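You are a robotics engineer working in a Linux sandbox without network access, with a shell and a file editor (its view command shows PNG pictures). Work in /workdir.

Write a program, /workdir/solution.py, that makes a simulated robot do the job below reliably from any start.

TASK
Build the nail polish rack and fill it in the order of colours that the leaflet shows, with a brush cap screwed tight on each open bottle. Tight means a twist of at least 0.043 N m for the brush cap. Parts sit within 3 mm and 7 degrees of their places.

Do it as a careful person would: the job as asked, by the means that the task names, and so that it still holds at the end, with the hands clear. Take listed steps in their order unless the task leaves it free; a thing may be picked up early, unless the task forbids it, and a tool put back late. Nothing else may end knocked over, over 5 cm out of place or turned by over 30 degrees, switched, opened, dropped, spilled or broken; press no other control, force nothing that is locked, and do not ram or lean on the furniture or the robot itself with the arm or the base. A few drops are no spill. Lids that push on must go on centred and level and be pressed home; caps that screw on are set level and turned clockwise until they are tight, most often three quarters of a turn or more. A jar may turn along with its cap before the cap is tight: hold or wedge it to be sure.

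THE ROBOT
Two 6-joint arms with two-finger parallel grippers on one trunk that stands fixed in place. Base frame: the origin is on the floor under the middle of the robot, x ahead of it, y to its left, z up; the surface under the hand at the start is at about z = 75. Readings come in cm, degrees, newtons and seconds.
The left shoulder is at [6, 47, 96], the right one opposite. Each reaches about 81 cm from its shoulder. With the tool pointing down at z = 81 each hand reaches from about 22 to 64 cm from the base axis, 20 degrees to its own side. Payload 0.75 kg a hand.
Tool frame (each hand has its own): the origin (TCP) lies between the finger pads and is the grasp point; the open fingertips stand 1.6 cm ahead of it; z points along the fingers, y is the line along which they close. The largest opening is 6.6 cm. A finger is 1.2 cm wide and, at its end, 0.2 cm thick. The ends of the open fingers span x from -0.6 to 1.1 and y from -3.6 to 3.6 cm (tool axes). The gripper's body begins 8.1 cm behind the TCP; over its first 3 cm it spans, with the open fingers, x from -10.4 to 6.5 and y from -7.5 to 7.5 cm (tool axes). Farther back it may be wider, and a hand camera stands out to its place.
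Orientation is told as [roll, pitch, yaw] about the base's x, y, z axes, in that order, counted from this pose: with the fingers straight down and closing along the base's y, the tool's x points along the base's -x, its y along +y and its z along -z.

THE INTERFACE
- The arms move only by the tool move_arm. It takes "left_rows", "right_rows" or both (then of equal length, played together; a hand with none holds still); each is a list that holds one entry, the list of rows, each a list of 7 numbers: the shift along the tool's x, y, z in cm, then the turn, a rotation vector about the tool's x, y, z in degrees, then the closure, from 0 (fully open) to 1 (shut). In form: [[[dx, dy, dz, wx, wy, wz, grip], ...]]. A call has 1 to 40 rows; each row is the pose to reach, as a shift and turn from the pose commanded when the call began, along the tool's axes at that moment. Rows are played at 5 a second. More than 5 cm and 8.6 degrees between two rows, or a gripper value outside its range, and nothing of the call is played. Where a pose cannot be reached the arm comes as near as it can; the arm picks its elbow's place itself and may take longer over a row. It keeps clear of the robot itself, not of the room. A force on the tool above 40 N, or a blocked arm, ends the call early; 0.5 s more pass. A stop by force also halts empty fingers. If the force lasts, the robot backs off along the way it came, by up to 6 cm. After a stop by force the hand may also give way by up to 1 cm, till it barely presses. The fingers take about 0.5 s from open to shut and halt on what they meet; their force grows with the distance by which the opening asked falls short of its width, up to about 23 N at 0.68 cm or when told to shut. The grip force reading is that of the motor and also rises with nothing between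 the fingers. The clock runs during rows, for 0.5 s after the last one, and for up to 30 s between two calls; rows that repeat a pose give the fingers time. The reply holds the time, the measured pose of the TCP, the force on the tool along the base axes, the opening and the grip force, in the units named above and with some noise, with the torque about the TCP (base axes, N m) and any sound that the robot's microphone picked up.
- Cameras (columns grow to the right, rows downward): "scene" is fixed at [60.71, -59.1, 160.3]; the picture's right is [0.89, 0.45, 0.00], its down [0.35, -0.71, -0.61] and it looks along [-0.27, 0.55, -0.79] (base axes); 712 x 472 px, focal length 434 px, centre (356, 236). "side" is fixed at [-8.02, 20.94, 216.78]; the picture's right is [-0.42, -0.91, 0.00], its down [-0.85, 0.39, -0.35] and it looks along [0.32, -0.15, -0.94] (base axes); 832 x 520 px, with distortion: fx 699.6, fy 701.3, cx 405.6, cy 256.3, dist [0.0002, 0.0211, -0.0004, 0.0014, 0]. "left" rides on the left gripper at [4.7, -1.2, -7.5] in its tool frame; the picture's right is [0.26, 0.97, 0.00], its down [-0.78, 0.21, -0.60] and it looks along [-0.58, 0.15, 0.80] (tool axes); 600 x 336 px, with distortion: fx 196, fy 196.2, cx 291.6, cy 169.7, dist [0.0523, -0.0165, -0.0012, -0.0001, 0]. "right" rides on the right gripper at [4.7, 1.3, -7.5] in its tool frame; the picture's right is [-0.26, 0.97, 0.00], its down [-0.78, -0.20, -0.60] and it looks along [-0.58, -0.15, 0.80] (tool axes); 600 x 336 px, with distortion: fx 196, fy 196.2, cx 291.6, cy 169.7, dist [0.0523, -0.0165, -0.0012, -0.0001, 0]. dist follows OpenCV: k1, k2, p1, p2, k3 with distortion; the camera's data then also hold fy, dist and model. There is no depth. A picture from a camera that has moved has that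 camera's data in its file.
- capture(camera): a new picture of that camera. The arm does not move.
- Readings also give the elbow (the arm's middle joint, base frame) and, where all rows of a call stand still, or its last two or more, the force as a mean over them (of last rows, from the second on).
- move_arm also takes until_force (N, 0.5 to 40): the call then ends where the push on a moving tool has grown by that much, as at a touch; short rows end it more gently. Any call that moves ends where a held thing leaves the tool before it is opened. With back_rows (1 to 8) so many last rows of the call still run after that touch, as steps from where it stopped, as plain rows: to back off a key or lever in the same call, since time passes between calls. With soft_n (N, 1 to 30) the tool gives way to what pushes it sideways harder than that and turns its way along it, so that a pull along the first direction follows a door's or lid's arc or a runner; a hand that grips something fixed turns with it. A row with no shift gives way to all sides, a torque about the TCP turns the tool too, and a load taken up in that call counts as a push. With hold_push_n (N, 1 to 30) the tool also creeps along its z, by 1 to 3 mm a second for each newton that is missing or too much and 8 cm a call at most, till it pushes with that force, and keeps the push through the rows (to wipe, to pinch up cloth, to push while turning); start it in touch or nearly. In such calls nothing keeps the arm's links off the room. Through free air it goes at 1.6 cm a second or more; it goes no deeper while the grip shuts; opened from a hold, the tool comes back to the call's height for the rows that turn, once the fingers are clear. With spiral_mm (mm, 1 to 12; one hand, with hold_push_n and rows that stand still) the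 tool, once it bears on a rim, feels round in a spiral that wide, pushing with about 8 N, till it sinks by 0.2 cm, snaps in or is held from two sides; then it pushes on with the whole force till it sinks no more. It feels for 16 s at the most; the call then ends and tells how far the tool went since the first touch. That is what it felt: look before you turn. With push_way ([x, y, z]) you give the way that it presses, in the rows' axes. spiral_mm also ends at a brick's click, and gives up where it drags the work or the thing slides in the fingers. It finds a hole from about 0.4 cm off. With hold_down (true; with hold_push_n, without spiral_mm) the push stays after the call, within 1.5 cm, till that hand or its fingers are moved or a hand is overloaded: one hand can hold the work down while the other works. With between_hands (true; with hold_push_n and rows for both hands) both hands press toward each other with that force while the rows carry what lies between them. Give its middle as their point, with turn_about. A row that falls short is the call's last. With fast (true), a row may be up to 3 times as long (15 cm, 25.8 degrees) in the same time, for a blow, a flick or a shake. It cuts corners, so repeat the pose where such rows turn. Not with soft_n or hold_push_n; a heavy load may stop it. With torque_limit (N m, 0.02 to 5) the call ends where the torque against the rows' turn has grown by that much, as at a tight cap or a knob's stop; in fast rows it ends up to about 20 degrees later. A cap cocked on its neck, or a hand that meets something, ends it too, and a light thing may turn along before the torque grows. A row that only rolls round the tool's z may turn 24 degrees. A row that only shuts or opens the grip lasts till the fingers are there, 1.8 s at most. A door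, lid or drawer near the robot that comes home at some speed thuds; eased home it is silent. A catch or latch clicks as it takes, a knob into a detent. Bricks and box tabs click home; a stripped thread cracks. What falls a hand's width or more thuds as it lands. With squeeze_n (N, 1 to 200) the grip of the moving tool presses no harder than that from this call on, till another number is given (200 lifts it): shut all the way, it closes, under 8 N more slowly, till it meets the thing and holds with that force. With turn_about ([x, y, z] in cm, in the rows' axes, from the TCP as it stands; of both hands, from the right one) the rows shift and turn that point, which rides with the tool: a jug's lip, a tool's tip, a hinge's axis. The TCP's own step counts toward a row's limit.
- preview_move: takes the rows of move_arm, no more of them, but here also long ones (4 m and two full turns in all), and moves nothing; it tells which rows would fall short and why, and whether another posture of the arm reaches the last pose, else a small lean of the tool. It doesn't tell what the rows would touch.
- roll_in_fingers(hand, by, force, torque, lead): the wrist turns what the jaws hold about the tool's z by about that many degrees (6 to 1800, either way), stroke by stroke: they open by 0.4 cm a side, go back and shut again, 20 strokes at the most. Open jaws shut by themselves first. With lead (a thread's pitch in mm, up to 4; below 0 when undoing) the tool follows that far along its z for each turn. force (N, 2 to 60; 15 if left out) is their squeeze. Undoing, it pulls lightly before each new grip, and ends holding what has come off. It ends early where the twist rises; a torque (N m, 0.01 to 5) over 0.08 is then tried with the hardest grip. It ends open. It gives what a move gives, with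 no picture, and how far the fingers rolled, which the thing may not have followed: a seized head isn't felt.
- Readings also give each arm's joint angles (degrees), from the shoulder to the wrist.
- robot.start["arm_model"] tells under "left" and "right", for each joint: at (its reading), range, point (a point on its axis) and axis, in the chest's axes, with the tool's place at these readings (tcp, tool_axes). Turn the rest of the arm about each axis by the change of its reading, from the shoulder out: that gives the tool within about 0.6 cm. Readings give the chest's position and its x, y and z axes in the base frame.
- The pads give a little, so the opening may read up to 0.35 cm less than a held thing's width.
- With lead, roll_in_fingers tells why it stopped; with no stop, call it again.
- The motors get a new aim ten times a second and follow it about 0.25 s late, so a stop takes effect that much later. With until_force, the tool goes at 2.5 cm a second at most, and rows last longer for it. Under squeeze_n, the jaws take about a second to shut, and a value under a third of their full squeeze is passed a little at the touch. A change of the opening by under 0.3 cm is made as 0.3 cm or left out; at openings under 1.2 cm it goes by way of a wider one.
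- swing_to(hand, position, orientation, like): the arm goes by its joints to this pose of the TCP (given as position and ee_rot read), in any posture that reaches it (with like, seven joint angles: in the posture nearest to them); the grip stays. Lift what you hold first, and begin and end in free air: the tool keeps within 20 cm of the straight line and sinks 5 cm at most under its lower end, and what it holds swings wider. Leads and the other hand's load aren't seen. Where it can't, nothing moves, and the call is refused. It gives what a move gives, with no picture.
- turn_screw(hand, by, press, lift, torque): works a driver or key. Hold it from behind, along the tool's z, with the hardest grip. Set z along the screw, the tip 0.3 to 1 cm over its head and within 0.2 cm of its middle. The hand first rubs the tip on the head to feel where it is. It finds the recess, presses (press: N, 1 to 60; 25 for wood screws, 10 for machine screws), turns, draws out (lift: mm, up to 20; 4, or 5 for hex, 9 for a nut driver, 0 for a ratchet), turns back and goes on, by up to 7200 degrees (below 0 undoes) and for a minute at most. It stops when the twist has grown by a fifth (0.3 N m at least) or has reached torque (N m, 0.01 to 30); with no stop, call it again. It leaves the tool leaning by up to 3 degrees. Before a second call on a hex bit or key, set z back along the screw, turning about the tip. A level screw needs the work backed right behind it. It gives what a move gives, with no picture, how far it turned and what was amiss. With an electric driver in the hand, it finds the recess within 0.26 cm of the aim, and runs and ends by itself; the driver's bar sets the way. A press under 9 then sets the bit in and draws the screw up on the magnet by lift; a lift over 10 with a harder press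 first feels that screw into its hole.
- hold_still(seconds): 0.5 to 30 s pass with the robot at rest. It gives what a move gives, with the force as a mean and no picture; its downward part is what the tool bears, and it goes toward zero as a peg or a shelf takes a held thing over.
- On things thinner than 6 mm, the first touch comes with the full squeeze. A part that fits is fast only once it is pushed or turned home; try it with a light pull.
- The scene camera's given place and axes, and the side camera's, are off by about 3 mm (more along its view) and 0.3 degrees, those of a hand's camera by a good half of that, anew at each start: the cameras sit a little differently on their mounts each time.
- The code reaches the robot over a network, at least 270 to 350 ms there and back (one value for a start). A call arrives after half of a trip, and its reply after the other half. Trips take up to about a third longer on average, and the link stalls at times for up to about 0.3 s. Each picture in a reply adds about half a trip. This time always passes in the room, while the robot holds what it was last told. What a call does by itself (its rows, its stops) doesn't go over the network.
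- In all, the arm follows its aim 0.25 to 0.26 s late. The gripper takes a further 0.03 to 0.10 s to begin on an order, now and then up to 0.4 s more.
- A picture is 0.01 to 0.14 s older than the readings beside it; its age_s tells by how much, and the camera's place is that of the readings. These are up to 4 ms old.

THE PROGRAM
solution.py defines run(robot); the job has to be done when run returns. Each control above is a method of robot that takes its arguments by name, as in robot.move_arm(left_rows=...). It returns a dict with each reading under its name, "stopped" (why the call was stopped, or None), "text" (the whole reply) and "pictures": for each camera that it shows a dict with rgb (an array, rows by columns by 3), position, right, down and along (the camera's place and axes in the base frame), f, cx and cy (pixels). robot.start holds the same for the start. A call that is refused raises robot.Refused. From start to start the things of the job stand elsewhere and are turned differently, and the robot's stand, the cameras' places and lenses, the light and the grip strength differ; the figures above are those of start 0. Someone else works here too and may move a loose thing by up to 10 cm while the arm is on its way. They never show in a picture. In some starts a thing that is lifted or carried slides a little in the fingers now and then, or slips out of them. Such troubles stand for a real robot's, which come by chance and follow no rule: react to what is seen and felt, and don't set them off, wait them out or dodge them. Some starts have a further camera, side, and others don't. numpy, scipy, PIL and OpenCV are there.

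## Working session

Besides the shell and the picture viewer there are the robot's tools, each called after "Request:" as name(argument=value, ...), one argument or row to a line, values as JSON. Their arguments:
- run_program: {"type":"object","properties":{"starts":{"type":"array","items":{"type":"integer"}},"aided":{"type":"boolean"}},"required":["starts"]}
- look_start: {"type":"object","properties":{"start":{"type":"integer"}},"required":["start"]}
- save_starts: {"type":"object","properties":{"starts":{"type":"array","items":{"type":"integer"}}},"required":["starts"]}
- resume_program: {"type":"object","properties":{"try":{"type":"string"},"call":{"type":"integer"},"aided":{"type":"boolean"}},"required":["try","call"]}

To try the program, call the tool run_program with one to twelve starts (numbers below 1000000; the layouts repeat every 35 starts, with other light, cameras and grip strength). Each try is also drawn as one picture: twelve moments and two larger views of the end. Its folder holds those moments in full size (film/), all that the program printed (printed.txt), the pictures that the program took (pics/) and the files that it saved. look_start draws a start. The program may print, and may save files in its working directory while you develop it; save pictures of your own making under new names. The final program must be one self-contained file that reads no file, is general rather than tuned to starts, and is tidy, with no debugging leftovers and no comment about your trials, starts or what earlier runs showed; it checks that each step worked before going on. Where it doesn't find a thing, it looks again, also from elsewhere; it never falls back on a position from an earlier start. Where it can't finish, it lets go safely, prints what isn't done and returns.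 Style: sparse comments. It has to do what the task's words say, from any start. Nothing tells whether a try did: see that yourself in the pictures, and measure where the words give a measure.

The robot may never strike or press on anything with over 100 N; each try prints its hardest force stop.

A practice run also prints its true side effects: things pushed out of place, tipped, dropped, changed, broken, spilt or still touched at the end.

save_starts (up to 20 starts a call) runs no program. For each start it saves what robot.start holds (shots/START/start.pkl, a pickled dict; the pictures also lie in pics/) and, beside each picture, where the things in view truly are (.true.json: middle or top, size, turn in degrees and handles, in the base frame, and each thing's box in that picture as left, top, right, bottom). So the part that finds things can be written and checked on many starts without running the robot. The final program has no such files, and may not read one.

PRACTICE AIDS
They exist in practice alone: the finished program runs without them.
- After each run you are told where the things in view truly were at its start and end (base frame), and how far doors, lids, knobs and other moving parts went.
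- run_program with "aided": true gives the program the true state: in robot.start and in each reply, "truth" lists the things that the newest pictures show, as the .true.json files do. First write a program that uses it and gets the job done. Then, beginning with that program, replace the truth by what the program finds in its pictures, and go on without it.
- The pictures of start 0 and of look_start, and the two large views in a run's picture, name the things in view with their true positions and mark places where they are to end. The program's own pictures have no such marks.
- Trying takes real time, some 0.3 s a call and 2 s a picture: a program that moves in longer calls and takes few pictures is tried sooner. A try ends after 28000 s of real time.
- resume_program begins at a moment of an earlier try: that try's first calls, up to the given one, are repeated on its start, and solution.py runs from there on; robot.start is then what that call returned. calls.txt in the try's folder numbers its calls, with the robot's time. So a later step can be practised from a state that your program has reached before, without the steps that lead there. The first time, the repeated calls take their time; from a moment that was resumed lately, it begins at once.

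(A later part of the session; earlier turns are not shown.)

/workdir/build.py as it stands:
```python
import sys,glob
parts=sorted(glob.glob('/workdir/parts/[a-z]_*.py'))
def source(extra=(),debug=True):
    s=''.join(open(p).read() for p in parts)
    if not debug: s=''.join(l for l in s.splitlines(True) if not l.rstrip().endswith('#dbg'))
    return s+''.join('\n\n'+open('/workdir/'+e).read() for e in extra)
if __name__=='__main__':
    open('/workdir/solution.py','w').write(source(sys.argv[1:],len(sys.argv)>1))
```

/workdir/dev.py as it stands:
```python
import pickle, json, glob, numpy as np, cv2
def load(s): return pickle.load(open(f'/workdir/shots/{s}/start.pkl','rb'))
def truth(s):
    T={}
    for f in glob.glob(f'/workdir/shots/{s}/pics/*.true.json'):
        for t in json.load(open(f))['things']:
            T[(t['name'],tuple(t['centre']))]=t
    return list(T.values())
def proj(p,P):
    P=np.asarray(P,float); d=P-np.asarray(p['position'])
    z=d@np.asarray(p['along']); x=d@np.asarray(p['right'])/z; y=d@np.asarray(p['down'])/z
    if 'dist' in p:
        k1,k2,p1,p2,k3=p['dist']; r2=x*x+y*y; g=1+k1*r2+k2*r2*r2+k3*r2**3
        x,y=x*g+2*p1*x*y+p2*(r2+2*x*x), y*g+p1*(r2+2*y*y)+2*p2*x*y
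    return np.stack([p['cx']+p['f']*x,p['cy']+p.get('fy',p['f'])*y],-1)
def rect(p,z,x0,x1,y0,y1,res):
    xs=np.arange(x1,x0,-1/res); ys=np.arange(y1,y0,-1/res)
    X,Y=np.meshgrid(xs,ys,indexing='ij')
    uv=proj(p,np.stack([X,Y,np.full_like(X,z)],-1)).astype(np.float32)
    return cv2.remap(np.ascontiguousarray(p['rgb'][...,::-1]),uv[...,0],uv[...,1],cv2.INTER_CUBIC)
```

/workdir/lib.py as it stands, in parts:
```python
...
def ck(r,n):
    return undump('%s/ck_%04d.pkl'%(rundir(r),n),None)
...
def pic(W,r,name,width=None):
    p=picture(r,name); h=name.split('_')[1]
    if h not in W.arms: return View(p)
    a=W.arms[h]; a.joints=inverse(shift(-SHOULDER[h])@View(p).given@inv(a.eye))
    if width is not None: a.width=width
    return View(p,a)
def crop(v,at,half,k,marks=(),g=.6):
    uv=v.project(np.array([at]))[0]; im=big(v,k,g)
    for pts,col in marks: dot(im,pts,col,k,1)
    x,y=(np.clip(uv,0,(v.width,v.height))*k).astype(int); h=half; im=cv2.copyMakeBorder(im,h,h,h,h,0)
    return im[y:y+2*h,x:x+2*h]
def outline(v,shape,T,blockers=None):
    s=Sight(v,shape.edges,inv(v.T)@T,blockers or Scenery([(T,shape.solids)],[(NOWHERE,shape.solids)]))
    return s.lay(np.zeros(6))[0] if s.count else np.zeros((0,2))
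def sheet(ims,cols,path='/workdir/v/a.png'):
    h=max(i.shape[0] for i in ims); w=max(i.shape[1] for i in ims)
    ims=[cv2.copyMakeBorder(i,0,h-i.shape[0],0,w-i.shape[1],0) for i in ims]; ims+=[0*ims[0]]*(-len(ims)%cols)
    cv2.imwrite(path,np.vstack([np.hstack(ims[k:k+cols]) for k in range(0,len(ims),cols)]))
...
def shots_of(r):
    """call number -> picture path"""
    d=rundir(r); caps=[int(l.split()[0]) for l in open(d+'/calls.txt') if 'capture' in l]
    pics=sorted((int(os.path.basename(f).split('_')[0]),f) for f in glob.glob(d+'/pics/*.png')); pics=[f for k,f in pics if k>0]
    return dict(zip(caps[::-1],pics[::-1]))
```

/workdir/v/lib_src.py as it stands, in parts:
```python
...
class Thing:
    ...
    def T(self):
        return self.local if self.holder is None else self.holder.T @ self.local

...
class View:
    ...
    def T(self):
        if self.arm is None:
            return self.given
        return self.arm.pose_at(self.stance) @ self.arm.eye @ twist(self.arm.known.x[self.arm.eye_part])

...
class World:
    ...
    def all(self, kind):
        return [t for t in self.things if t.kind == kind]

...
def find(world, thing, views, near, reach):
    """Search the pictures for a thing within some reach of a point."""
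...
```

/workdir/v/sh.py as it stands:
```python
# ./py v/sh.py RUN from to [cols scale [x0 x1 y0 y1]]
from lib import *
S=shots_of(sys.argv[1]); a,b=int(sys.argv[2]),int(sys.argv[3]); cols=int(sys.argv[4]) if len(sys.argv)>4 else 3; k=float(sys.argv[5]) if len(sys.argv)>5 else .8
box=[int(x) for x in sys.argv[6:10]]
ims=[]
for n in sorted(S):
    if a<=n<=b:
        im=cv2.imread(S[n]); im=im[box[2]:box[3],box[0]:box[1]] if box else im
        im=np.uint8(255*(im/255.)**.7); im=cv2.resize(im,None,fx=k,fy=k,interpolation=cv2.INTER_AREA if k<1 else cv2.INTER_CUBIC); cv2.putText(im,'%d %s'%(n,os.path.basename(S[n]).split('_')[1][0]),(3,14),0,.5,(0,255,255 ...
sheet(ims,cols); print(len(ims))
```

View /workdir/v/a.png

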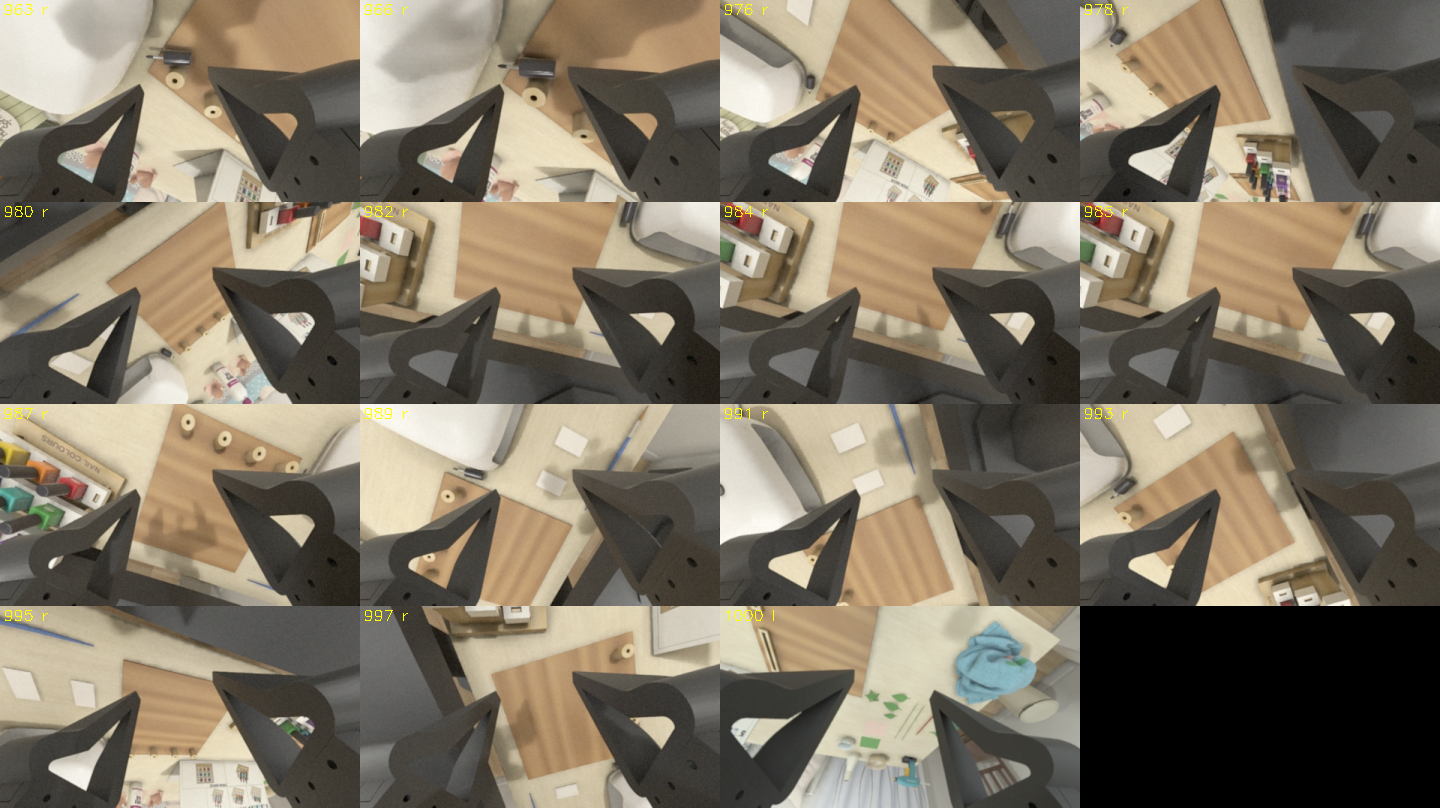

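```bash
cd /workdir; cat parts/i_plan.py; cat parts/h_space.py
```

```text
# ---------------------------------------------------------------- choosing grasps

MOST_TILT = 62


class Grasps:
    """Ways to pinch a thing: tool poses in its frame, with widths and costs. A rough grasp does not lie flat on it."""

    def __init__(self, shape, found, rough=False):
        self.T, self.width, self.cost, self.round = (np.array([f[k] for f in found]) for k in range(4))
        self.own, self.checked, self.rough = Solids([(pose(), shape.solids)]), {}, rough

    def fits(self, k):
        if k not in self.checked:
            self.checked[k] = self.own.distance(apply(self.T[k], gripper_skin(self.width[k] + 0.7)), 0.3).min() > 0.1
        return self.checked[k]


def leaning(closing, tilt):
    """Turn of a tool that closes along a level heading and leans about it."""
    pointing = turn(heading(closing) * tilt) @ -UP
    return frame(pointing, cross(heading(closing), pointing))


def pinches(shape, *families):
    return Grasps(shape, [(pose(leaning(closing, tilt), point) @ shift(-PAD_X, 0, depth - TIP), width, cost, len(closings) > 4)
                          for point, depth, width, closings, leans, cost in families for closing in closings for tilt in leans])


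def rough_grasps(world, thing):
    """Any way to get the fingers round a thing that lies where no clean grasp is to be had."""
    T, found = resting(world, thing), []
    skin = apply(T, np.vstack([skin_of(s, 0.25) for s in thing.shape.solids]))
    middle, axis = apply(T, thing.shape.solids[0, :3]), T[:3, thing.shape.solids[0, 3:6].argmax()]
    above, length = middle[2] - skin[:, 2].min(), thing.shape.solids[0, 3:6].max()
    across = np.arctan2(axis[1], axis[0]) / RAD + 90
    alongs = (0, -0.6, 0.6) + (-1.6, -2.1) * (thing.kind == 'cap')
    for along, skew, tilt, roll in itertools.product(alongs, ALL_ROUND, tilts(60, 12), (0, -12, 12, -24, 24)):
        R, point = leaning(across + skew, tilt) @ rx(roll), middle + along * length * axis
        points = (skin - point) @ R
        sides = points[np.abs(points[:, 0]) < 0.9, 1]
        width = np.ptp(sides)
        depth = min(0.9, (above - 0.15 - 0.5 * abs(R[2, 0]) - (width / 2 + 0.6) * abs(R[2, 1])) / max(-R[2, 2], 0.1))
        if width < OPEN - 0.7 and depth > 0.1:
            tool = pose(R, point) @ shift(-PAD_X, (sides.min() + sides.max()) / 2, depth - TIP)
            askew = abs(wrap(skew, 180))
            found.append((inv(T) @ tool, width, 2 * np.sin(2 * askew * RAD) ** 2 + askew / 90 + abs(along) + 0.9 - depth, False))
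    return Grasps(thing.shape, found, rough=True)


def tilts(most, step=7.5):
    return np.arange(-most, most + (most < 180), step)


BODY_GRASPS = [((0, 0, z), 0.7, 2 * BODY_HALF, SQUARE, tilts(180), cost) for z, cost in ((2.1, 0), (2.55, 0.1), (3.0, 0.4))]
GRASPS = {
    SIDE: pinches(SIDE, *[((0, y, z), 0.9, 0.6, (0, 180), tilts(60), cost)
                          for y, z, cost in ((0.6, -1.0, 0), (2.2, -0.8, 0.2), (-1, -1.2, 0.4), (4, 0.6, 0.6))]),
    TIER: pinches(TIER, *[((x, 0, 0.3), 0.65, 4.2, (90, 270), tilts(60), 0.3 * abs(x)) for x in (0, -1.5, 1.5, -3, 3, -4.8, 4.8)]),
    BOTTLE[False]: pinches(BOTTLE[False], *BODY_GRASPS, ((0, 0, 4.4), 0.35, 2 * NECK_RADIUS, ALL_ROUND, tilts(180, 15), 2.5)),
    BOTTLE[True]: pinches(BOTTLE[True], *BODY_GRASPS, *[((0, 0, 5.3), depth, 1.7, ALL_ROUND, tilts(180, 15), cost)
                                                        for depth, cost in ((0.8, 0.8), (0.35, 1.3))]),
    CAP: pinches(CAP, *[((0, 0, z), depth, 1.7, ALL_ROUND, tilts(180), cost) for z, depth, cost in
                        ((1.8, 0.9, 0), (1.8, 0.6, 0.15), (1.8, 0.3, 0.6), (2.8, 0.45, 1.2), (0.7, 0.45, 1.5))])}
SKIN_MARGIN = np.minimum(0.08 + 0.05 * (TIP - gripper_skin(0)[:, 2]), 0.8)


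def way_out(T):
    """Upward, but between the fingers."""
    return unit(UP - T[2, 1] * T[:3, 1])


def backed(T, height):
    return shift(height * way_out(T)) @ T


def clearance(solids, T, opening):
    """The room that the hand has at T and on its way there."""
    skin = apply(T, gripper_skin(opening))
    room = (solids.distance(skin, 1.4) - SKIN_MARGIN).min()
    for height in (0.9, 2.0, 4.0):
        if room > -0.3:
            room = min(room, (solids.distance(skin + height * way_out(T), 1.4) - SKIN_MARGIN).min())
    return room


class Station:
    """A pose of a thing, with what it costs to take it there, or to let it go at a goal."""

    def __init__(self, grasps, solids, T=None, goal=None):
        T, weight = (goal.T, 1.0 if goal.mouths else 0.5) if goal else (T, 0.5)
        self.T, self.solids, self.taking, self.goal = T, solids, goal is None, goal
        self.grasps, self.costs, self.rooms = grasps, {}, {}
        self.tools = T @ self.grasps.T
        tilt = np.arccos(np.clip(-self.tools[:, 2, 2], -1, 1)) / RAD
        self.least = np.where(tilt < MOST_TILT, weight * (tilt / 40) ** 2 + (self.tools[:, 2, 1] / 0.35) ** 2, np.inf)

    def opening(self, k):
        """The best opening for a grasp and the room that it leaves."""
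        if k not in self.rooms:
            best = (-np.inf, 0)
            for extra in (1.8, 1.2, 0.8) if self.taking else (1.2, 0.7):
                opening = min(self.grasps.width[k] + extra, OPEN)
                inside = extra / 2 - (0.25 if self.taking else 0)
                if inside > best[0]:
                    best = max(best, (min(clearance(self.solids, self.tools[k], opening), inside), opening))
            self.rooms[k] = best
        return self.rooms[k]

    def cost(self, arm, k):
        if (arm, k) not in self.costs:
            self.costs[arm, k] = self.least[k] + self.strain(arm, k)
        return self.costs[arm, k]

    def strain(self, arm, k):
        q = arm.solve(self.tools[k])
        reach, bold = joint_room(q), self.grasps.rough
        if reach < -6 * (bold and self.taking) or joint_room(arm.solve(backed(self.tools[k], 5))) < -3 or not self.grasps.fits(k):
            return np.inf
        room = self.opening(k)[0]
        if room < -0.15 - 0.15 * bold or self.solids.distance(forearm_skin(arm, q)).min() < 1.5:
            return np.inf
        # A stretched arm is clumsy.
        stretch = max(0, (44 + BEND - q[2]) / 15) ** 2 * (1 if self.goal and self.goal.mouths else 0.3)
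        return max(0, 1 - reach / 14) ** 2 * 1.5 + max(0, 1 - room / 0.4) ** 2 * 1.5 + stretch


class Leg:
    """One carry: which hand takes a thing how, and where it sets it down."""

    def __init__(self, cost=np.inf, arm=None, k=None, start=None, end=None):
        self.cost = self.total = cost
        self.arm, self.k, self.start, self.end = arm, k, start, end


def best_leg(world, start, ends, bound=np.inf, shunned=()):
    least = np.array([start.least + end.least + start.grasps.cost for end in ends])
    best = Leg(bound)
    for index in np.argsort(least, None):
        e, k = divmod(int(index), least.shape[1])
        if least[e, k] >= best.cost:
            break
        for arm in world.arms.values():
            cost = start.grasps.cost[k] + start.cost(arm, k)
            cost += sum(1.5 for hand, T in shunned if hand is arm and gap(T, start.tools[k])[1] < 25)
            if cost + ends[e].least[k] < best.cost:
                cost += ends[e].cost(arm, k)
                if cost < best.cost:
                    best = Leg(cost, arm, k, start, ends[e])
    return best


# ---------------------------------------------------------------- places

SIDE_HEIGHT, ROW_Y = BASE_TOP - SIDE_FOOT, np.mean(SLOT_Y)
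CAP_REST, EXTRA_LEG = 0.68, 2.5


class Place:
    """Where a thing is to go. Its point lead meets a rim at each of the heights in mouths."""

    def __init__(self, holder, local, lead=(0, 0, 0), mouths=(), sway=0.0, twirl=0.0, slack=0.3, final=True):
        self.holder, self.local, self.lead, self.mouths = holder, local, np.array(lead, float), mouths
        self.sway, self.twirl, self.slack, self.final = sway, twirl, slack, final

    @property
    def T(self):
        return self.local if self.holder is None else self.holder.T @ self.local

    def offset(self, thing, point=None):
        point = self.lead if point is None else point
        return apply(thing.T, point) - apply(self.T, point)

    def rise(self, thing):
        """How far any part of the thing stands above where it belongs."""
        ends = thing.shape.skin * (0, 0, 1) if thing.kind == 'cap' else thing.shape.skin
        return self.offset(thing, ends)[:, 2].max()

    def holds(self, thing, leeway=0.2):
        ends = np.array([self.lead, thing.shape.solids[0, :3]]) if thing.kind == 'cap' else thing.shape.skin
        return np.linalg.norm(self.offset(thing, ends)[:, :2], axis=1).max() < 0.9 and -1.2 < self.rise(thing) < self.slack + leeway


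def tier_pose(row):
    return shift(0, ROW_Y + row * ROW_PITCH, SIDE_HEIGHT + SIDE_STEP + row * ROW_RISE + 0.8)


def pocket_pose(row, column):
    return tier_pose(row) @ shift(column * POCKET_PITCH, 0, 0.8 - POCKET_DEPTH)


def side_place(holder, local, final=True):
    return Place(holder, local, (0, 0, -4.4), [1.0], 0.12, 3, final=final)


def side_places(base, x):
    return [side_place(base, shift(x, ROW_Y, SIDE_HEIGHT))]


def side_stands(world, side):
    """The ways in which a side can stand in a free holder of its tray, or in a free slot of the base."""
    stands = [(world.all('tray')[0], flat(x, y, 4.5, yaw)) for x, y in HOLDERS for yaw in (-90, 90)]
    stands += [(world.all('base')[0], flat(x, ROW_Y, SIDE_HEIGHT, yaw)) for x in both(SLOT_X) for yaw in (0, 180)]
    others = [t for t in world.all('side') if t is not side]
    return [(holder, local) for holder, local in stands if all(norm(t.at - apply(holder.T, local[:3, 3])) > 4 for t in others)]


def tier_places(base, row):
    return [Place(base, tier_pose(row) @ pose(rz(a)), (0, 0, -0.8), [TAB_HEIGHT], 0.15, 6) for a in (0, 180)]


def bottle_places(tier, row, column):
    pocket = inv(tier.place.local) @ pocket_pose(row, column)
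    return [Place(tier, pocket @ pose(rz(a)), mouths=[POCKET_DEPTH], twirl=20) for a in SQUARE]


def cap_places(bottle):
    mouths = np.array([NECK_TOP - BRUSH_TIP, NECK_TOP]) - CAP_SEAT - CAP_REST
    return [Place(bottle, flat(0, 0, CAP_SEAT + CAP_REST, a), (0, 0, BRUSH_TIP), list(mouths), slack=0.65) for a in ALL_ROUND]


def levelled(R):
    """The nearest orientation with one axis upright."""
    k = np.abs(R[2]).argmax()
    axis = R[:, k] * np.sign(R[2, k])
    return turn(unit(cross(axis, UP)) * angle(axis, UP)) @ R


def rest_places(world, thing, count=7, hanging=False):
    """Groups of like places at which a thing can be set down on the way, in the open;
    or at which it can be let go just as it is hanging in the fingers."""
    if thing.kind == 'side' and not hanging:
        return [[side_place(holder, local, False)] for holder, local in side_stands(world, thing)]
    middle = thing.shape.solids[0, :3]
    skin = thing.shape.skin - middle
    others = Solids([(t.T, t.shape.solids[t.kind == 'tray':]) for t in world.things if t is not thing]
                    + world.kept_free + [(pose(), ROOM[1:])])
    spots = patch(world.middle, (-14, 12), (-42, 42), 1.0, TABLE + 1).reshape(-1, 3)
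    level = np.ptp(ground(world, spots[:, None] + 2.4 * np.array([heading(a) for a in ALL_ROUND])), axis=1) == 0
    worth = others.distance(spots, np.linalg.norm(skin, axis=1).max() + 4)
    worth = np.where((worth > 2.8) & level, worth, -np.inf) - 0.04 * np.linalg.norm(spots - world.all('base')[0].at, axis=1)
    upright = [[rz(a + b) for b in SQUARE] for a in (0, 30, 60)] * (thing.kind == 'bottle')
    lying = [[rz(a) @ levelled(thing.T[:3, :3])] for a in range(0, 360, 45)]
    if thing.kind != 'tier' and abs(thing.T[2, 2]) > 0.7:
        lying = [] if upright else [[rz(a) @ ry(90) @ rz(b) for b in ALL_ROUND] for a in range(0, 360, 90)]
    if hanging:
        upright, lying = [], [[leaning(a, tilt) @ thing.local[:3, :3]] for a in range(0, 360, 45) for tilt in tilts(45, 15)]
        skin = np.vstack([skin, apply(inv(thing.local), both_fingers(FINGER_SKIN[:12], thing.holder.width + 1)) - middle])
    groups = []
    for _ in range(count):
        if worth.max() > -np.inf:
            spot = spots[worth.argmax()]
            far = np.linalg.norm(spots - spot, axis=1)
            worth -= np.where(far < 4, np.inf, np.maximum(0, 1 - far / 14) * 6)
            for group in upright + lying:
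                hull = skin @ group[0].T + spot
                lift = UP * (ground(world, hull) - hull[:, 2]).max()
                if np.ptp(ground(world, hull)) == 0 and hull[:, 0].min() > world.edge + 2 and others.distance(hull + lift).min() > 0.9:
                    groups.append([Place(None, pose(R, spot + lift) @ shift(-middle), middle, slack=0.8, final=False) for R in group])
    return groups


def resting(world, thing):
    """The pose of a thing, lifted out of the ground."""
    hull = apply(thing.T, thing.shape.skin)
    return shift(0, 0, max(0, (ground(world, hull) - hull[:, 2]).max()) * (thing.kind in ('bottle', 'cap'))) @ thing.T


def plan(world, thing, places=(), shunned=(), directly=False, ignoring=()):
    """The first leg of the cheapest way to one of the places; with no places, to a free spot."""
    solids, grasps = world.obstacles(without=[thing, *ignoring]), GRASPS[thing.shape]
    start, ends = Station(grasps, solids, resting(world, thing)), [Station(grasps, solids, goal=place) for place in places]
    best = best_leg(world, start, ends, shunned=shunned) if ends else Leg()
    if directly or best.cost < EXTRA_LEG + 1.5:
        return best
    for group in rest_places(world, thing):
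        first = best_leg(world, start, [Station(grasps, solids, goal=place) for place in group], best.total - EXTRA_LEG, shunned)
        if first.arm:
            left = best.total - EXTRA_LEG - first.cost
            second = best_leg(world, Station(grasps, solids, group[0].T), ends, min(left, 15)).cost if ends else 0
            first.total = first.cost + EXTRA_LEG + second + (abs(group[0].T[2, 2]) < 0.7) * (thing.kind == 'bottle')
            if first.total < best.total:
                best = first
    return best


def ends_for_held(world, arm, places):
    """What it costs to let go at these places, with the thing as it now lies in the fingers."""
    grasps = Grasps(arm.held.shape, [(inv(arm.held.local), arm.width + 0.1, 0, False)])
    grasps.checked[0], solids = True, world.obstacles(without=[arm.held])
    ends = [Station(grasps, solids, goal=place) for place in places]
    return [Leg(end.cost(arm, 0), arm, 0, None, end) for end in ends]


def plan_fetch(world, thing, shunned=()):
    """A leg that brings a thing into the open with a rough grasp, the same side up."""
    solids, grasps = world.obstacles(without=[thing]), rough_grasps(world, thing)
    up = levelled(thing.T[:3, :3])[2]
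    ends = [Station(grasps, solids, goal=place) for place, *_ in rest_places(world, thing) if place.T[2, :3] @ up > 0.99]
    return best_leg(world, Station(grasps, solids, resting(world, thing)), ends, shunned=shunned) if ends else Leg()


# ---------------------------------------------------------------- the table and what else stands on it

def find_table_edge(world, views):
    grid = patch(world.middle, (-30, -15), (-45, 45), 0.25, TABLE)[:, ::6]
    total, weight = 0, 1e-3
    for view in views:
        at, far, shown = view.spots(grid)
        good = shown * (view.T[0, 3] > grid[..., 0] - 3) / far ** 2
        total, weight = total + (good * PALETTE[view.tones[at], TONE['table']]).sum(1), weight + good.sum(1)
    share = total / weight
    return grid[np.argmin(np.cumsum(share - share[-12:].mean() / 2)), 0, 0]


def find_dryer(world, views):
    """The one big white thing beside the bottles' tray."""
    grid = patch(world.middle, (-20, 36), (-72, -30), 1.0, TABLE + 5)
    total, weight = 0, 1e-3
    for view in views:
        at, far, shown = view.spots(grid)
        total, weight = total + shown * PALETTE[view.tones[at], TONE['white']] / far ** 2, weight + shown / far ** 2
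    score = cv2.blur(np.float32(total / weight), (21, 19), borderType=cv2.BORDER_CONSTANT)
    near = grid[np.unravel_index(score.argmax(), score.shape)]
    if score.max() > 0.4:
        guesses, spread = [flat(near[0], near[1] + y, TABLE, 0) for y in (0, -2)], (1.2, 1.5, 0.02, 0.03, 0.03, 3)
        world.settle(world.add('dryer', DRYER, guesses[0], spread), guesses, spread, views, 0.2)


def read_leaflet(leaflet, views):
    """The pocket (row, column) of each colour in the leaflet's view from above, in the order of filling."""
    pockets = list(itertools.product((1, 0, -1), (-1, 0, 1)))
    middles = np.array([MAP_MIDDLE + MAP_PITCH * (column, row, 0) for row, column in pockets])
    square = np.array([0.42 * heading(a) / np.abs(heading(a)).max() for a in range(0, 360, 15)])
    shifts = patch((0, 0), both(0.4), both(0.4), 0.05, 0).reshape(-1, 1, 3)
    total, weight = 0, 0
    for view in views:
        _, far, shown = view.spots(apply(leaflet.T, middles))
        facing = (view.T[:3, 3] - apply(leaflet.T, MAP_MIDDLE)) @ leaflet.T[:3, 2]
        if shown.all() and facing > 0.5 * far[4] and far[4] < 45:
            caps = view.sample(view.image, view.project(apply(leaflet.T, middles + shifts)))
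            points = middles[:, None] + square + shifts[caps.sum((1, 2)).argmin()]
            seen = np.median(view.sample(view.image, view.project(apply(leaflet.T, points))), 1)
            total, weight = total + seen / view.arm.white / far[4] ** 4, weight + 1 / far[4] ** 4
    if not weight:
        return None

    def relative(colours):
        light = np.log(colours + 0.08)
        light -= light.mean(0)
        hue = light - light.mean(1, keepdims=True)
        return np.c_[hue / hue.std(), 0.6 * light.mean(1) / light.mean(1).std()]

    wanted = relative(np.array([np.multiply(TINTS[name][:3], TINTS[name][4]) for name in PAINTS]))
    misfit = np.linalg.norm(relative(total / weight)[:, None] - wanted, axis=2)
    chosen = linear_sum_assignment(misfit ** 2)[1]
    log('leaflet', misfit[range(9), chosen], [PAINTS[k] for k in chosen])  #dbg
    return {PAINTS[k]: pocket for k, pocket in zip(chosen, pockets)} if misfit[range(9), chosen].mean() < 0.9 else None
```

```bash
cd /workdir; cat lib.py; cat v/r1.py; cat src/dev.py; ls runs/049_start47/ck_* | tail -30 | tr '\n' ' '
```

```text
import build,pickle,sys,glob,json,os,time
exec(compile(build.source(),'/workdir/v/lib_src.py','exec')); open('/workdir/v/lib_src.py','w').write(build.source())
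from mont import mont
from dev import load,truth
np.set_printoptions(precision=2,suppress=True,linewidth=190)
def log(*a): pass
def snap(*a): pass
class Stub:
    def __init__(s,start): s.start=start
def dot(im,uv,col,k=1,r=.6):
    for u in uv:
        if np.abs(u).max()<3000: cv2.circle(im,(int(((u[0]+.5)*k-.5)*16),int(((u[1]+.5)*k-.5)*16)),int(r*16),col,-1,cv2.LINE_AA,4)
def big(v,k=1,g=.75):
    im=np.clip(255*(v.rgb[...,::-1]/255.)**g,0,255).astype(np.uint8)
    return cv2.resize(im,None,fx=k,fy=k,interpolation=cv2.INTER_CUBIC) if k!=1 else im
def views(path):
    x,P,st,L=pickle.load(open(path,'rb')); out=[]
    for tag,h,p,T,j in L:
        v=View(p); v.given=T; v.tag=tag; v.h=h; out.append(v)
    return st,out
def ortho(v,T,xr,yr,res,g=.7):
    """picture of the plane z=0 of frame T; x right, y up"""
    X,Y=np.meshgrid(np.arange(xr[0],xr[1],1/res),np.arange(yr[1],yr[0],-1/res)); uv=v.project(apply(T,np.dstack([X,Y,0*X]))).astype(np.float32)
    return cv2.remap(big(v,1,g),uv,None,cv2.INTER_CUBIC)
def grid(im,xr,yr,res,step=1):
    for x in np.arange(np.ceil(xr[0]),xr[1],step):
        cv2.putText(im,'%d'%x,(int((x-xr[0])*res)-4,im.shape[0]-3),0,.35,(0,255,255),1)
        for y in np.arange(np.ceil(yr[0]),yr[1],step): cv2.circle(im,(int(round((x-xr[0])*res)),int(round((yr[1]-y)*res))),1,(0,0,255),-1)
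    for y in np.arange(np.ceil(yr[0]),yr[1],step): cv2.putText(im,'%d'%y,(1,int((yr[1]-y)*res)+4),0,.35,(0,255,255),1)
    return im
import io,traceback
_log=log
exec(open('/workdir/src/harness.py').read()); log=_log
def rundir(r): return sorted(glob.glob('/workdir/runs/%s*'%r))[0]
def ck(r,n):
    return undump('%s/ck_%04d.pkl'%(rundir(r),n),None)
def picture(r,name):
    f='%s/pics/%s'%(rundir(r),name); p=json.load(open(f+'.json')); p=p.get('camera',p) if isinstance(p.get('camera'),dict) else p
    p['rgb']=cv2.imread(f+'.png')[...,::-1]; return p
def pic(W,r,name,width=None):
    p=picture(r,name); h=name.split('_')[1]
    if h not in W.arms: return View(p)
    a=W.arms[h]; a.joints=inverse(shift(-SHOULDER[h])@View(p).given@inv(a.eye))
    if width is not None: a.width=width
    return View(p,a)
def crop(v,at,half,k,marks=(),g=.6):
    uv=v.project(np.array([at]))[0]; im=big(v,k,g)
    for pts,col in marks: dot(im,pts,col,k,1)
    x,y=(np.clip(uv,0,(v.width,v.height))*k).astype(int); h=half; im=cv2.copyMakeBorder(im,h,h,h,h,0)
    return im[y:y+2*h,x:x+2*h]
def outline(v,shape,T,blockers=None):
    s=Sight(v,shape.edges,inv(v.T)@T,blockers or Scenery([(T,shape.solids)],[(NOWHERE,shape.solids)]))
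    return s.lay(np.zeros(6))[0] if s.count else np.zeros((0,2))
def sheet(ims,cols,path='/workdir/v/a.png'):
    h=max(i.shape[0] for i in ims); w=max(i.shape[1] for i in ims)
    ims=[cv2.copyMakeBorder(i,0,h-i.shape[0],0,w-i.shape[1],0) for i in ims]; ims+=[0*ims[0]]*(-len(ims)%cols)
    cv2.imwrite(path,np.vstack([np.hstack(ims[k:k+cols]) for k in range(0,len(ims),cols)]))
def world(r):
    f=sorted(glob.glob(rundir(r)+'/ck_*'))[-1]; W=undump(f,None); return W
def surveyed(run='038'):
    for d in sorted(glob.glob('/workdir/runs/%s_*'%run),key=lambda d:int(d.split('start')[1])):
        W=undump(sorted(glob.glob(d+'/ck_*'))[-1],None); W.number=int(d.split('start')[1]); yield W
def shots_of(r):
    """call number -> picture path"""
    d=rundir(r); caps=[int(l.split()[0]) for l in open(d+'/calls.txt') if 'capture' in l]
    pics=sorted((int(os.path.basename(f).split('_')[0]),f) for f in glob.glob(d+'/pics/*.png')); pics=[f for k,f in pics if k>0]
    return dict(zip(caps[::-1],pics[::-1]))
# refind caps in survey views: ./py v/r1.py RUNPREFIX [starts]
from lib import *
import lib
L_=[]; lib.log=lambda *a:L_.append(a)
ims=[]
for pre in sys.argv[1].split(','):
  for d in sorted(glob.glob('/workdir/runs/%s_*'%pre),key=lambda d:int(d.split('start')[1])):
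    n=int(d.split('start')[1])
    if len(sys.argv)>2 and str(n) not in sys.argv[2:]: continue
    J=undump(sorted(glob.glob(d+'/ck_*'))[0],None); W=J.world
    if not getattr(W,'views',None): print(n,'no views'); continue
    V=W.views[1]; old=[c.middle for c in W.all('cap')]
    for c in W.all('cap'): c.vanish(); c.mirages=[]
    out=[]; t0=time.time()
    for c in W.all('cap'):
        L_.clear(); ok=find(W,c,V,W.middle+HEAP,32)
        pins=[l for l in L_ if 'pinned' in l[0]]; b=max(pins,key=lambda l:l[3]+l[4]) if pins else (0,0,0,0,0)
        same=ok and min(norm(c.middle-o) for o in old)<.6
        out.append(('%.2f/%.2f'%(b[3],b[4]))+('' if same else ' NEW %s'%c.middle if ok else ' NONE'))
        if ok and (not same or b[3]+b[4]<1.15):
            for v,w in best_views(W,c,V,c.middle,2):
                im=crop(v,c.middle,90,3,[(outline(v,c.shape,c.T),(0,255,0))]); cv2.putText(im,'%d %.2f'%(n,b[3]+b[4]),(3,14),0,.5,(0,0,255),1); ims.append(im)
    lost=[o for o in old if min(norm(c.middle-o) for c in W.all('cap'))>.6]
    ends=[l for l in L_ if 'REV' in l[0]]
    print(n,'edge %.1f'%W.edge,out,'GONE' if lost else '',*lost,'%.0fs'%(time.time()-t0),flush=True)
if ims: sheet(ims,8)
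def state(a):
    r = a.robot.last; h = a.name
    return 'F %s w %.2f' % (np.round(r.get(h + '_mean force', r[h + '_ft_force']), 0), a.width)
NAMES = {'tier': 'pocket tier', 'side': 'stepped side', 'base': 'polish rack base', 'bottle': 'polish bottle', 'cap': 'brush cap'}
def true_of(W, t):
    T = W.robot.truth
    if not T: return ''
    B = [x for x in T if x['name'] == NAMES['base']]; L = [x for x in T if x['name'] == NAMES[t.kind]]
    if not B or not L: return 'unseen'
    fix = flat(*B[0]['centre'], B[0]['yaw']) @ inv(W.all('base')[0].T)
    c = (0, 0, {'bottle': 3.55 if t.shape is BOTTLE[True] else 2.4, 'cap': .5}.get(t.kind, 0))
    goal = t.T if t.place is None else t.place.T if t.kind != 'bottle' else W.all('base')[0].T @ t.holder.place.local @ t.place.local
    c = apply(fix @ goal, c); u = min(L, key=lambda x: norm(x['centre'] - c))
    return 'TRUE %s tilt %.1f' % (u['centre'] - c, u['tilt']) if norm(u['centre'] - c) < 3 else 'unseen'
def snap(W, t, match, found):
    if found and (match.support > t.least_support + 0.12 or t.kind in ('tray', 'base')): return
    if not found and t.kind in ('tray', 'base', 'side', 'tier') and match.total < 60 and not isinstance(t.holder, Arm): return
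    os.makedirs('snap', exist_ok=True); ims = []
    for s, e in zip(match.sights, match.error.reshape(-1, 6)):
        a, b = s.lay(np.zeros(6))[0], s.lay(e)[0]; lo, hi = b.min(0) - 25, b.max(0) + 25; c = (lo + hi) / 2; k = 320 / max(hi - lo)
        M = np.array([[k, 0, 160 - k * c[0]], [0, k, 160 - k * c[1]]])
        im = cv2.warpAffine(np.uint8(255 * (s.view.rgb[..., ::-1] / 255.) ** .7), M, (320, 320), flags=cv2.INTER_CUBIC)
        for P, col in ((a, (255, 80, 0)), (b, (0, 255, 0) if found else (0, 0, 255))):
            for u in P @ M[:, :2].T + M[:, 2]: cv2.circle(im, (int(u[0] * 16), int(u[1] * 16)), 12, col, -1, cv2.LINE_AA, 4)
        cv2.putText(im, '%d %s n%d s%.2f x%.0f' % (W.robot.n, t, match.total, match.support, match.surprise), (3, 14), 0, .45, (0, 255, 255), 1); ims.append(im)
    cv2.imwrite('snap/%04d_%s_%d_%d.jpg' % (W.robot.n, t.kind, found, match.support * 100), np.hstack(ims[:3]))
def run(robot):
    global JOB, survey
    JOB = job = resumed(robot) or Job(Counted(robot))
    if job.order: survey = lambda w: job.order
    job.__dict__.setdefault('trouble', '')
    for t in job.world.things:
        for k, v in (('mirages', []), ('turned', 0.0), ('tight', True)): t.__dict__.setdefault(k, v)
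    try:
        job.do(); job.lay_down(); print('DONE', job.undone()); log('DONE', job.undone(), job.world.robot.time)
    except Exception as e:
        log(traceback.format_exc()); print('FAIL', e); checkpoint('failed')
runs/049_start47/ck_0540.pkl runs/049_start47/ck_0575.pkl runs/049_start47/ck_0601.pkl runs/049_start47/ck_0628.pkl runs/049_start47/ck_0666.pkl runs/049_start47/ck_0688.pkl runs/049_start47/ck_0704.pkl runs/049_start47/ck_0725.pkl runs/049_start47/ck_0748.pkl runs/049_start47/ck_0782.pkl runs/049_start47/ck_0804.pkl runs/049_start47/ck_0819.pkl runs/049_start47/ck_0837.pkl runs/049_start47/ck_0868.pkl runs/049_start47/ck_0905.pkl runs/049_start47/ck_0926.pkl runs/049_start47/ck_0942.pkl runs/049_start47/ck_0959.pkl runs/049_start47/ck_1056.pkl runs/049_start47/ck_1122.pkl runs/049_start47/ck_1212.pkl runs/049_start47/ck_1296.pkl runs/049_start47/ck_1384.pkl runs/049_start47/ck_1397.pkl runs/049_start47/ck_1417.pkl runs/049_start47/ck_1430.pkl runs/049_start47/ck_1494.pkl runs/049_start47/ck_1517.pkl runs/049_start47/ck_1525.pkl runs/049_start47/ck_1532.pkl 
```

```bash
cd /workdir; cat src/harness.py; ./py v/sh.py 049_start47 976 993 3 0.8
```

```text
import pickle, os, io, time, traceback
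np.set_printoptions(precision=2, suppress=True, linewidth=200)
LOGF = None
def log(*a):
    global LOGF
    if LOGF is None: LOGF = open('log.txt', 'w')
    print(*[('%.2f' % x if isinstance(x, float) else x) for x in a], file=LOGF, flush=True)
def registry():
    r = {k: v for k, v in globals().items() if isinstance(v, (type, Shape)) and getattr(v, '__module__', __name__) == Shape.__module__}
    for k, d in globals().items():
        if isinstance(d, dict) and not k.startswith('_'):
            r.update({f'{k}[{j}]': v for j, v in d.items() if isinstance(v, Shape)})
    return r
class Counted:
    def __init__(s, robot, n=0): s.r = robot; s.n = n; s.start = robot.start; s.Refused = robot.Refused; s.truth = robot.start.get('truth'); s.time = 0; s.last = None
    def __getattr__(s, k):
        f = getattr(s.r, k)
        def call(**a):
            s.n += 1; r = f(**a); s.last = r if 'left_ft_force' in r else s.last; s.time = r.get('time', s.time)
            if r.get('truth'): s.truth = r['truth']
            if r.get('stopped'): log('   #%d stopped:' % s.n, r['stopped'])
            for l in r['text'].split('\n'):
                if l and not l.startswith(('time','left_','right_','left joints','right joints','chest','truth','stops so','stopped')) and k!='capture': log('   #%d' % s.n, l[:400])
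            return r
        return call
def dump(obj, path):
    reg = {id(v): k for k, v in registry().items()}
    class P(pickle.Pickler):
        def persistent_id(s, o):
            if isinstance(o, (Counted,)): return 'robot'
            return reg.get(id(o))
    with open(path, 'wb') as f: P(f).dump(obj)
def undump(path, robot):
    reg = dict(registry(), robot=robot)
    class U(pickle.Unpickler):
        def persistent_load(s, k): return reg[k]
    return U(open(path, 'rb')).load()
JOB = None
def checkpoint(name):
    R = JOB.world.robot
    for a in JOB.world.arms.values():
        if a.view: a.view.cache = {}
    for v in sum(getattr(JOB.world, 'views', None) or [], []): v.cache = {}
    dump(JOB, 'ck_%04d.pkl' % R.n); log('== ck', R.n, name, 't=%.0f' % R.time, 'cpu=%.0f' % time.process_time()); JOB.world.views = None
def resumed(robot):
    if robot.start.get('time', 1) == 0: return None
    d, n = open('/workdir/resume.txt').read().split()
    return undump('/workdir/runs/%s/ck_%04d.pkl' % (d, int(n)), Counted(robot, int(n)))
10
```

View /workdir/v/a.png

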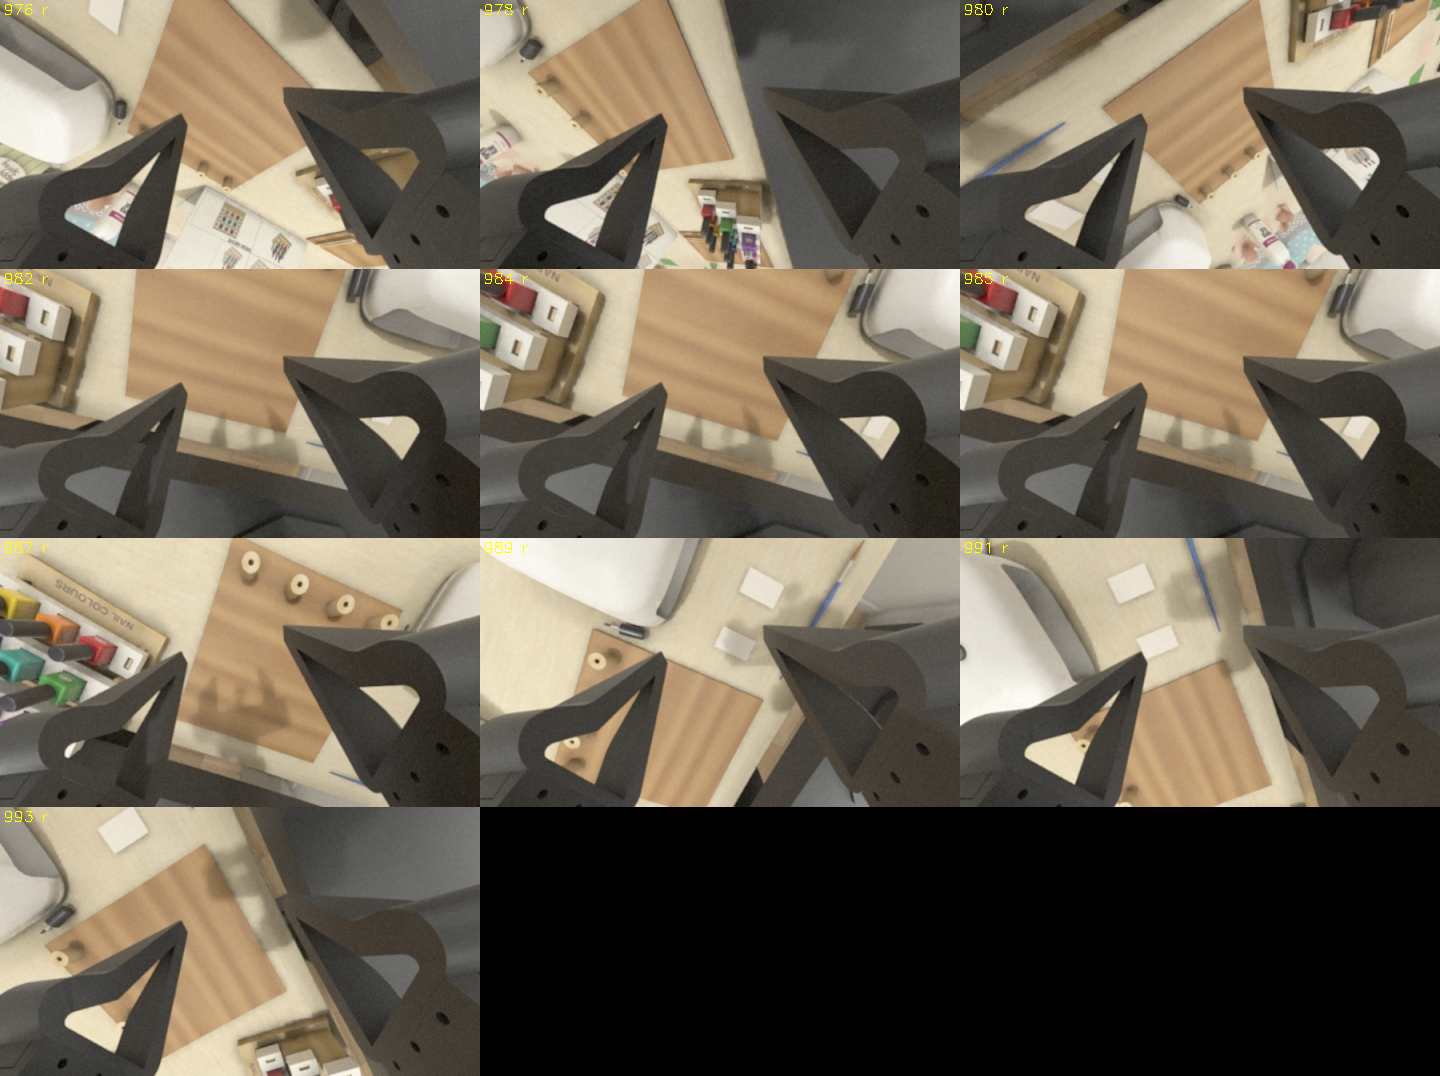

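```bash
cd /workdir; cat > v/d1.py <<'E'
from lib import *
import lib
J=ck('049_start47',1056); W=J.world
for t in W.things:
    if t.kind in('dryer','tray'): print(t.kind,t.at,np.degrees(np.arctan2(t.T[1,0],t.T[0,0])))
S=shots_of('049_start47'); V=[]
for n in (976,978,980,982,984,987,989,993):
    V.append(pic(W,'049_start47',os.path.basename(S[n])[:-4],6.6))
d=W.all('dryer')[0]
ims=[]
for v in V:
    ims.append(crop(v,np.array([49,-46,76]),200,2,[(outline(v,d.shape,d.T),(0,255,0))]))
sheet(ims,4)
L_=[]; lib.log=lambda *a:print(*a)
c=W.all('cap')[0]; print([str(t)+str(t.missing) for t in W.all('cap')])
print(find(W,c,V,np.array([45,-35,76.]),16))
E
./py v/d1.py; grep -h -i -A0 'dryer' shots/12/pics/000_scene.true.json | head; python3 - <<'E'
import json,glob
for f in glob.glob('/workdir/shots/12/pics/*scene*.true.json'):
    d=json.load(open(f)); d=d if isinstance(d,list) else d.get('things',d)
    for t in d: print(t)
E
```

```text
tray [41.27 31.76 75.62] 1.248641026381642
tray [ 39.44 -29.78  75.59] -0.04305240429606481
dryer [ 54.7  -57.02  75.  ] -0.22311429689882956
['capTrue']
      ends 0.0027842927218168514 0.0 0.04992242444396893 -28.726119537750705
     pinned cap 0.12718481278597177 0.32459171678028975 0.0027842927218168514
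      ends 0.07345236499266969 -14.061784839342485 0.04984908680293394 -29.653927719319217
     pinned cap 0.2789201370164966 0.27723119063490215 0.07345236499266969
      ends 0.05896925580540607 -29.413053241871165 0.07004284339063345 -32.44446791902215
     pinned cap 0.2789201370164966 0.2738514367508714 0.05896925580540607
      ends 0.10269399101480145 -16.90615524403303 0.056756055657866386 0.0
     pinned cap 0.2789201370164966 0.27703806808073295 0.10269399101480145
      ends 0.0824620978266221 -51.87635503967953 0.10305808305581783 -53.42287231314948
     pinned cap 0.2709474690013478 0.25328223938272476 0.0824620978266221
      ends 0.0995296156010141 -62.95948157203384 0.11660691356656859 -34.68478660448716
     pinned cap 0.2709474690013478 0.2418533800963079 0.0995296156010141
      ends 0.10536135391081093 -58.33467132774035 0.08511128831454984 -58.013036876916885
     pinned cap 0.2709474690013478 0.16375706620109684 0.10536135391081093
      ends 0.08780791605514933 -56.958367267623544 0.09758166362826418 -17.78558568491956
     pinned cap 0.20296828758614954 0.1902341610622611 0.08780791605514933
      ends 0.07682108920700342 -57.94263633340597 0.09376103394579113 -30.4380109139755
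     pinned cap 0.20296828758614954 0.18912618779985352 0.07682108920700342
      ends 0.1074505419694098 -35.51598006003713 0.10930678347819077 -16.213635958354768
     pinned cap 0.20296828758614954 0.11049791504687838 0.1074505419694098
      ends 0.06965480216155295 -47.92620170663354 0.05656030046489409 -43.089761663156445
     pinned cap 0.09626571839671866 0.09825918914797978 0.06965480216155295
      ends 0.053173003804069356 -37.787514976954554 0.05013262273722706 -35.847635871056966
     pinned cap 0.09626571839671866 0.08496100984320219 0.053173003804069356
      ends 0.07566448926187774 -56.0 0.07668564449206185 -39.17585990615868
     pinned cap 0.1802751807303545 0.20470044422558548 0.07566448926187774
      ends 0.07829920018052475 -55.40131223201752 0.09527397278285718 -37.102840085653575
     pinned cap 0.1802751807303545 0.18300836689414168 0.07829920018052475
      ends 0.09463801323590461 -43.956622798329484 0.07957340240196649 -33.46456830523383
     pinned cap 0.1802751807303545 0.10704239553348084 0.09463801323590461
find cap False [   0.    0. -100.] 0.00011459665254114654
False
{'name': 'polish rack base', 'centre': [36.5, 1.1, 75.7], 'size': [20.0, 17.6, 1.5], 'yaw': 119.0, 'tilt': 0, 'foot_top_z': [75.0, 76.5], 'box': [309, 185, 411, 255]}
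{'name': 'stepped side', 'centre': [33.9, 20.7, 80.1], 'size': [0.6, 14.1, 8.8], 'yaw': -89.0, 'tilt': 0, 'foot_top_z': [75.7, 84.5], 'box': [299, 237, 377, 285]}
{'name': 'stepped side', 'centre': [49.1, 21.0, 80.1], 'size': [0.6, 14.1, 8.8], 'yaw': -89.0, 'tilt': 0, 'foot_top_z': [75.7, 84.5], 'box': [220, 222, 296, 269]}
{'name': 'pocket tier', 'centre': [33.8, 41.8, 76.4], 'size': [18.8, 4.2, 1.6], 'yaw': -84.0, 'tilt': 0, 'foot_top_z': [75.6, 77.2], 'box': [258, 318, 322, 429]}
{'name': 'pocket tier', 'centre': [40.7, 35.8, 76.4], 'size': [18.8, 4.2, 1.6], 'yaw': -89.0, 'tilt': 0, 'foot_top_z': [75.6, 77.2], 'box': [229, 285, 301, 382]}
{'name': 'pocket tier', 'centre': [54.5, 36.2, 76.4], 'size': [18.8, 4.2, 1.6], 'yaw': -2.0, 'tilt': 0, 'foot_top_z': [75.6, 77.2], 'box': [136, 288, 248, 339]}
{'name': 'polish bottle', 'centre': [42.0, -33.1, 79.1], 'size': [2.7, 2.7, 7.1], 'yaw': 156.0, 'tilt': 0, 'foot_top_z': [75.6, 82.7], 'box': [370, 115, 384, 144]}
{'name': 'polish bottle', 'centre': [41.4, -11.3, 76.3], 'size': [2.7, 2.7, 7.1], 'yaw': -118.0, 'tilt': 90, 'foot_top_z': [75.0, 77.7], 'box': [340, 169, 368, 190]}
{'name': 'polish bottle', 'centre': [26.1, -40.0, 79.1], 'size': [2.7, 2.7, 7.1], 'yaw': -41.0, 'tilt': 0, 'foot_top_z': [75.6, 82.7], 'box': [436, 112, 451, 140]}
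{'name': 'polish bottle', 'centre': [39.8, -37.8, 79.1], 'size': [2.7, 2.7, 7.1], 'yaw': 167.0, 'tilt': 0, 'foot_top_z': [75.6, 82.7], 'box': [384, 118, 397, 137]}
{'name': 'polish bottle', 'centre': [25.9, -20.2, 78.0], 'size': [2.7, 2.7, 4.8], 'yaw': 86.0, 'tilt': 0, 'foot_top_z': [75.6, 80.4], 'box': [421, 157, 436, 179]}
{'name': 'polish bottle', 'centre': [24.6, -24.7, 79.1], 'size': [2.7, 2.7, 7.1], 'yaw': -72.0, 'tilt': 0, 'foot_top_z': [75.6, 82.7], 'box': [432, 140, 444, 170]}
{'name': 'polish bottle', 'centre': [42.9, -25.6, 78.0], 'size': [2.7, 2.7, 4.8], 'yaw': -101.0, 'tilt': 0, 'foot_top_z': [75.6, 80.4], 'box': [358, 136, 372, 157]}
{'name': 'polish bottle', 'centre': [45.2, -16.0, 78.0], 'size': [2.7, 2.7, 4.8], 'yaw': 28.0, 'tilt': 0, 'foot_top_z': [75.6, 80.4], 'box': [338, 153, 351, 174]}
{'name': 'polish bottle', 'centre': [35.9, -33.0, 78.0], 'size': [2.7, 2.7, 4.8], 'yaw': -70.0, 'tilt': 0, 'foot_top_z': [75.6, 80.4], 'box': [394, 127, 406, 147]}
{'name': 'brush cap', 'centre': [53.6, -16.0, 76.7], 'size': [1.8, 1.8, 5.8], 'yaw': 129.0, 'tilt': 109, 'foot_top_z': [74.7, 78.7], 'box': [304, 153, 316, 173]}
```

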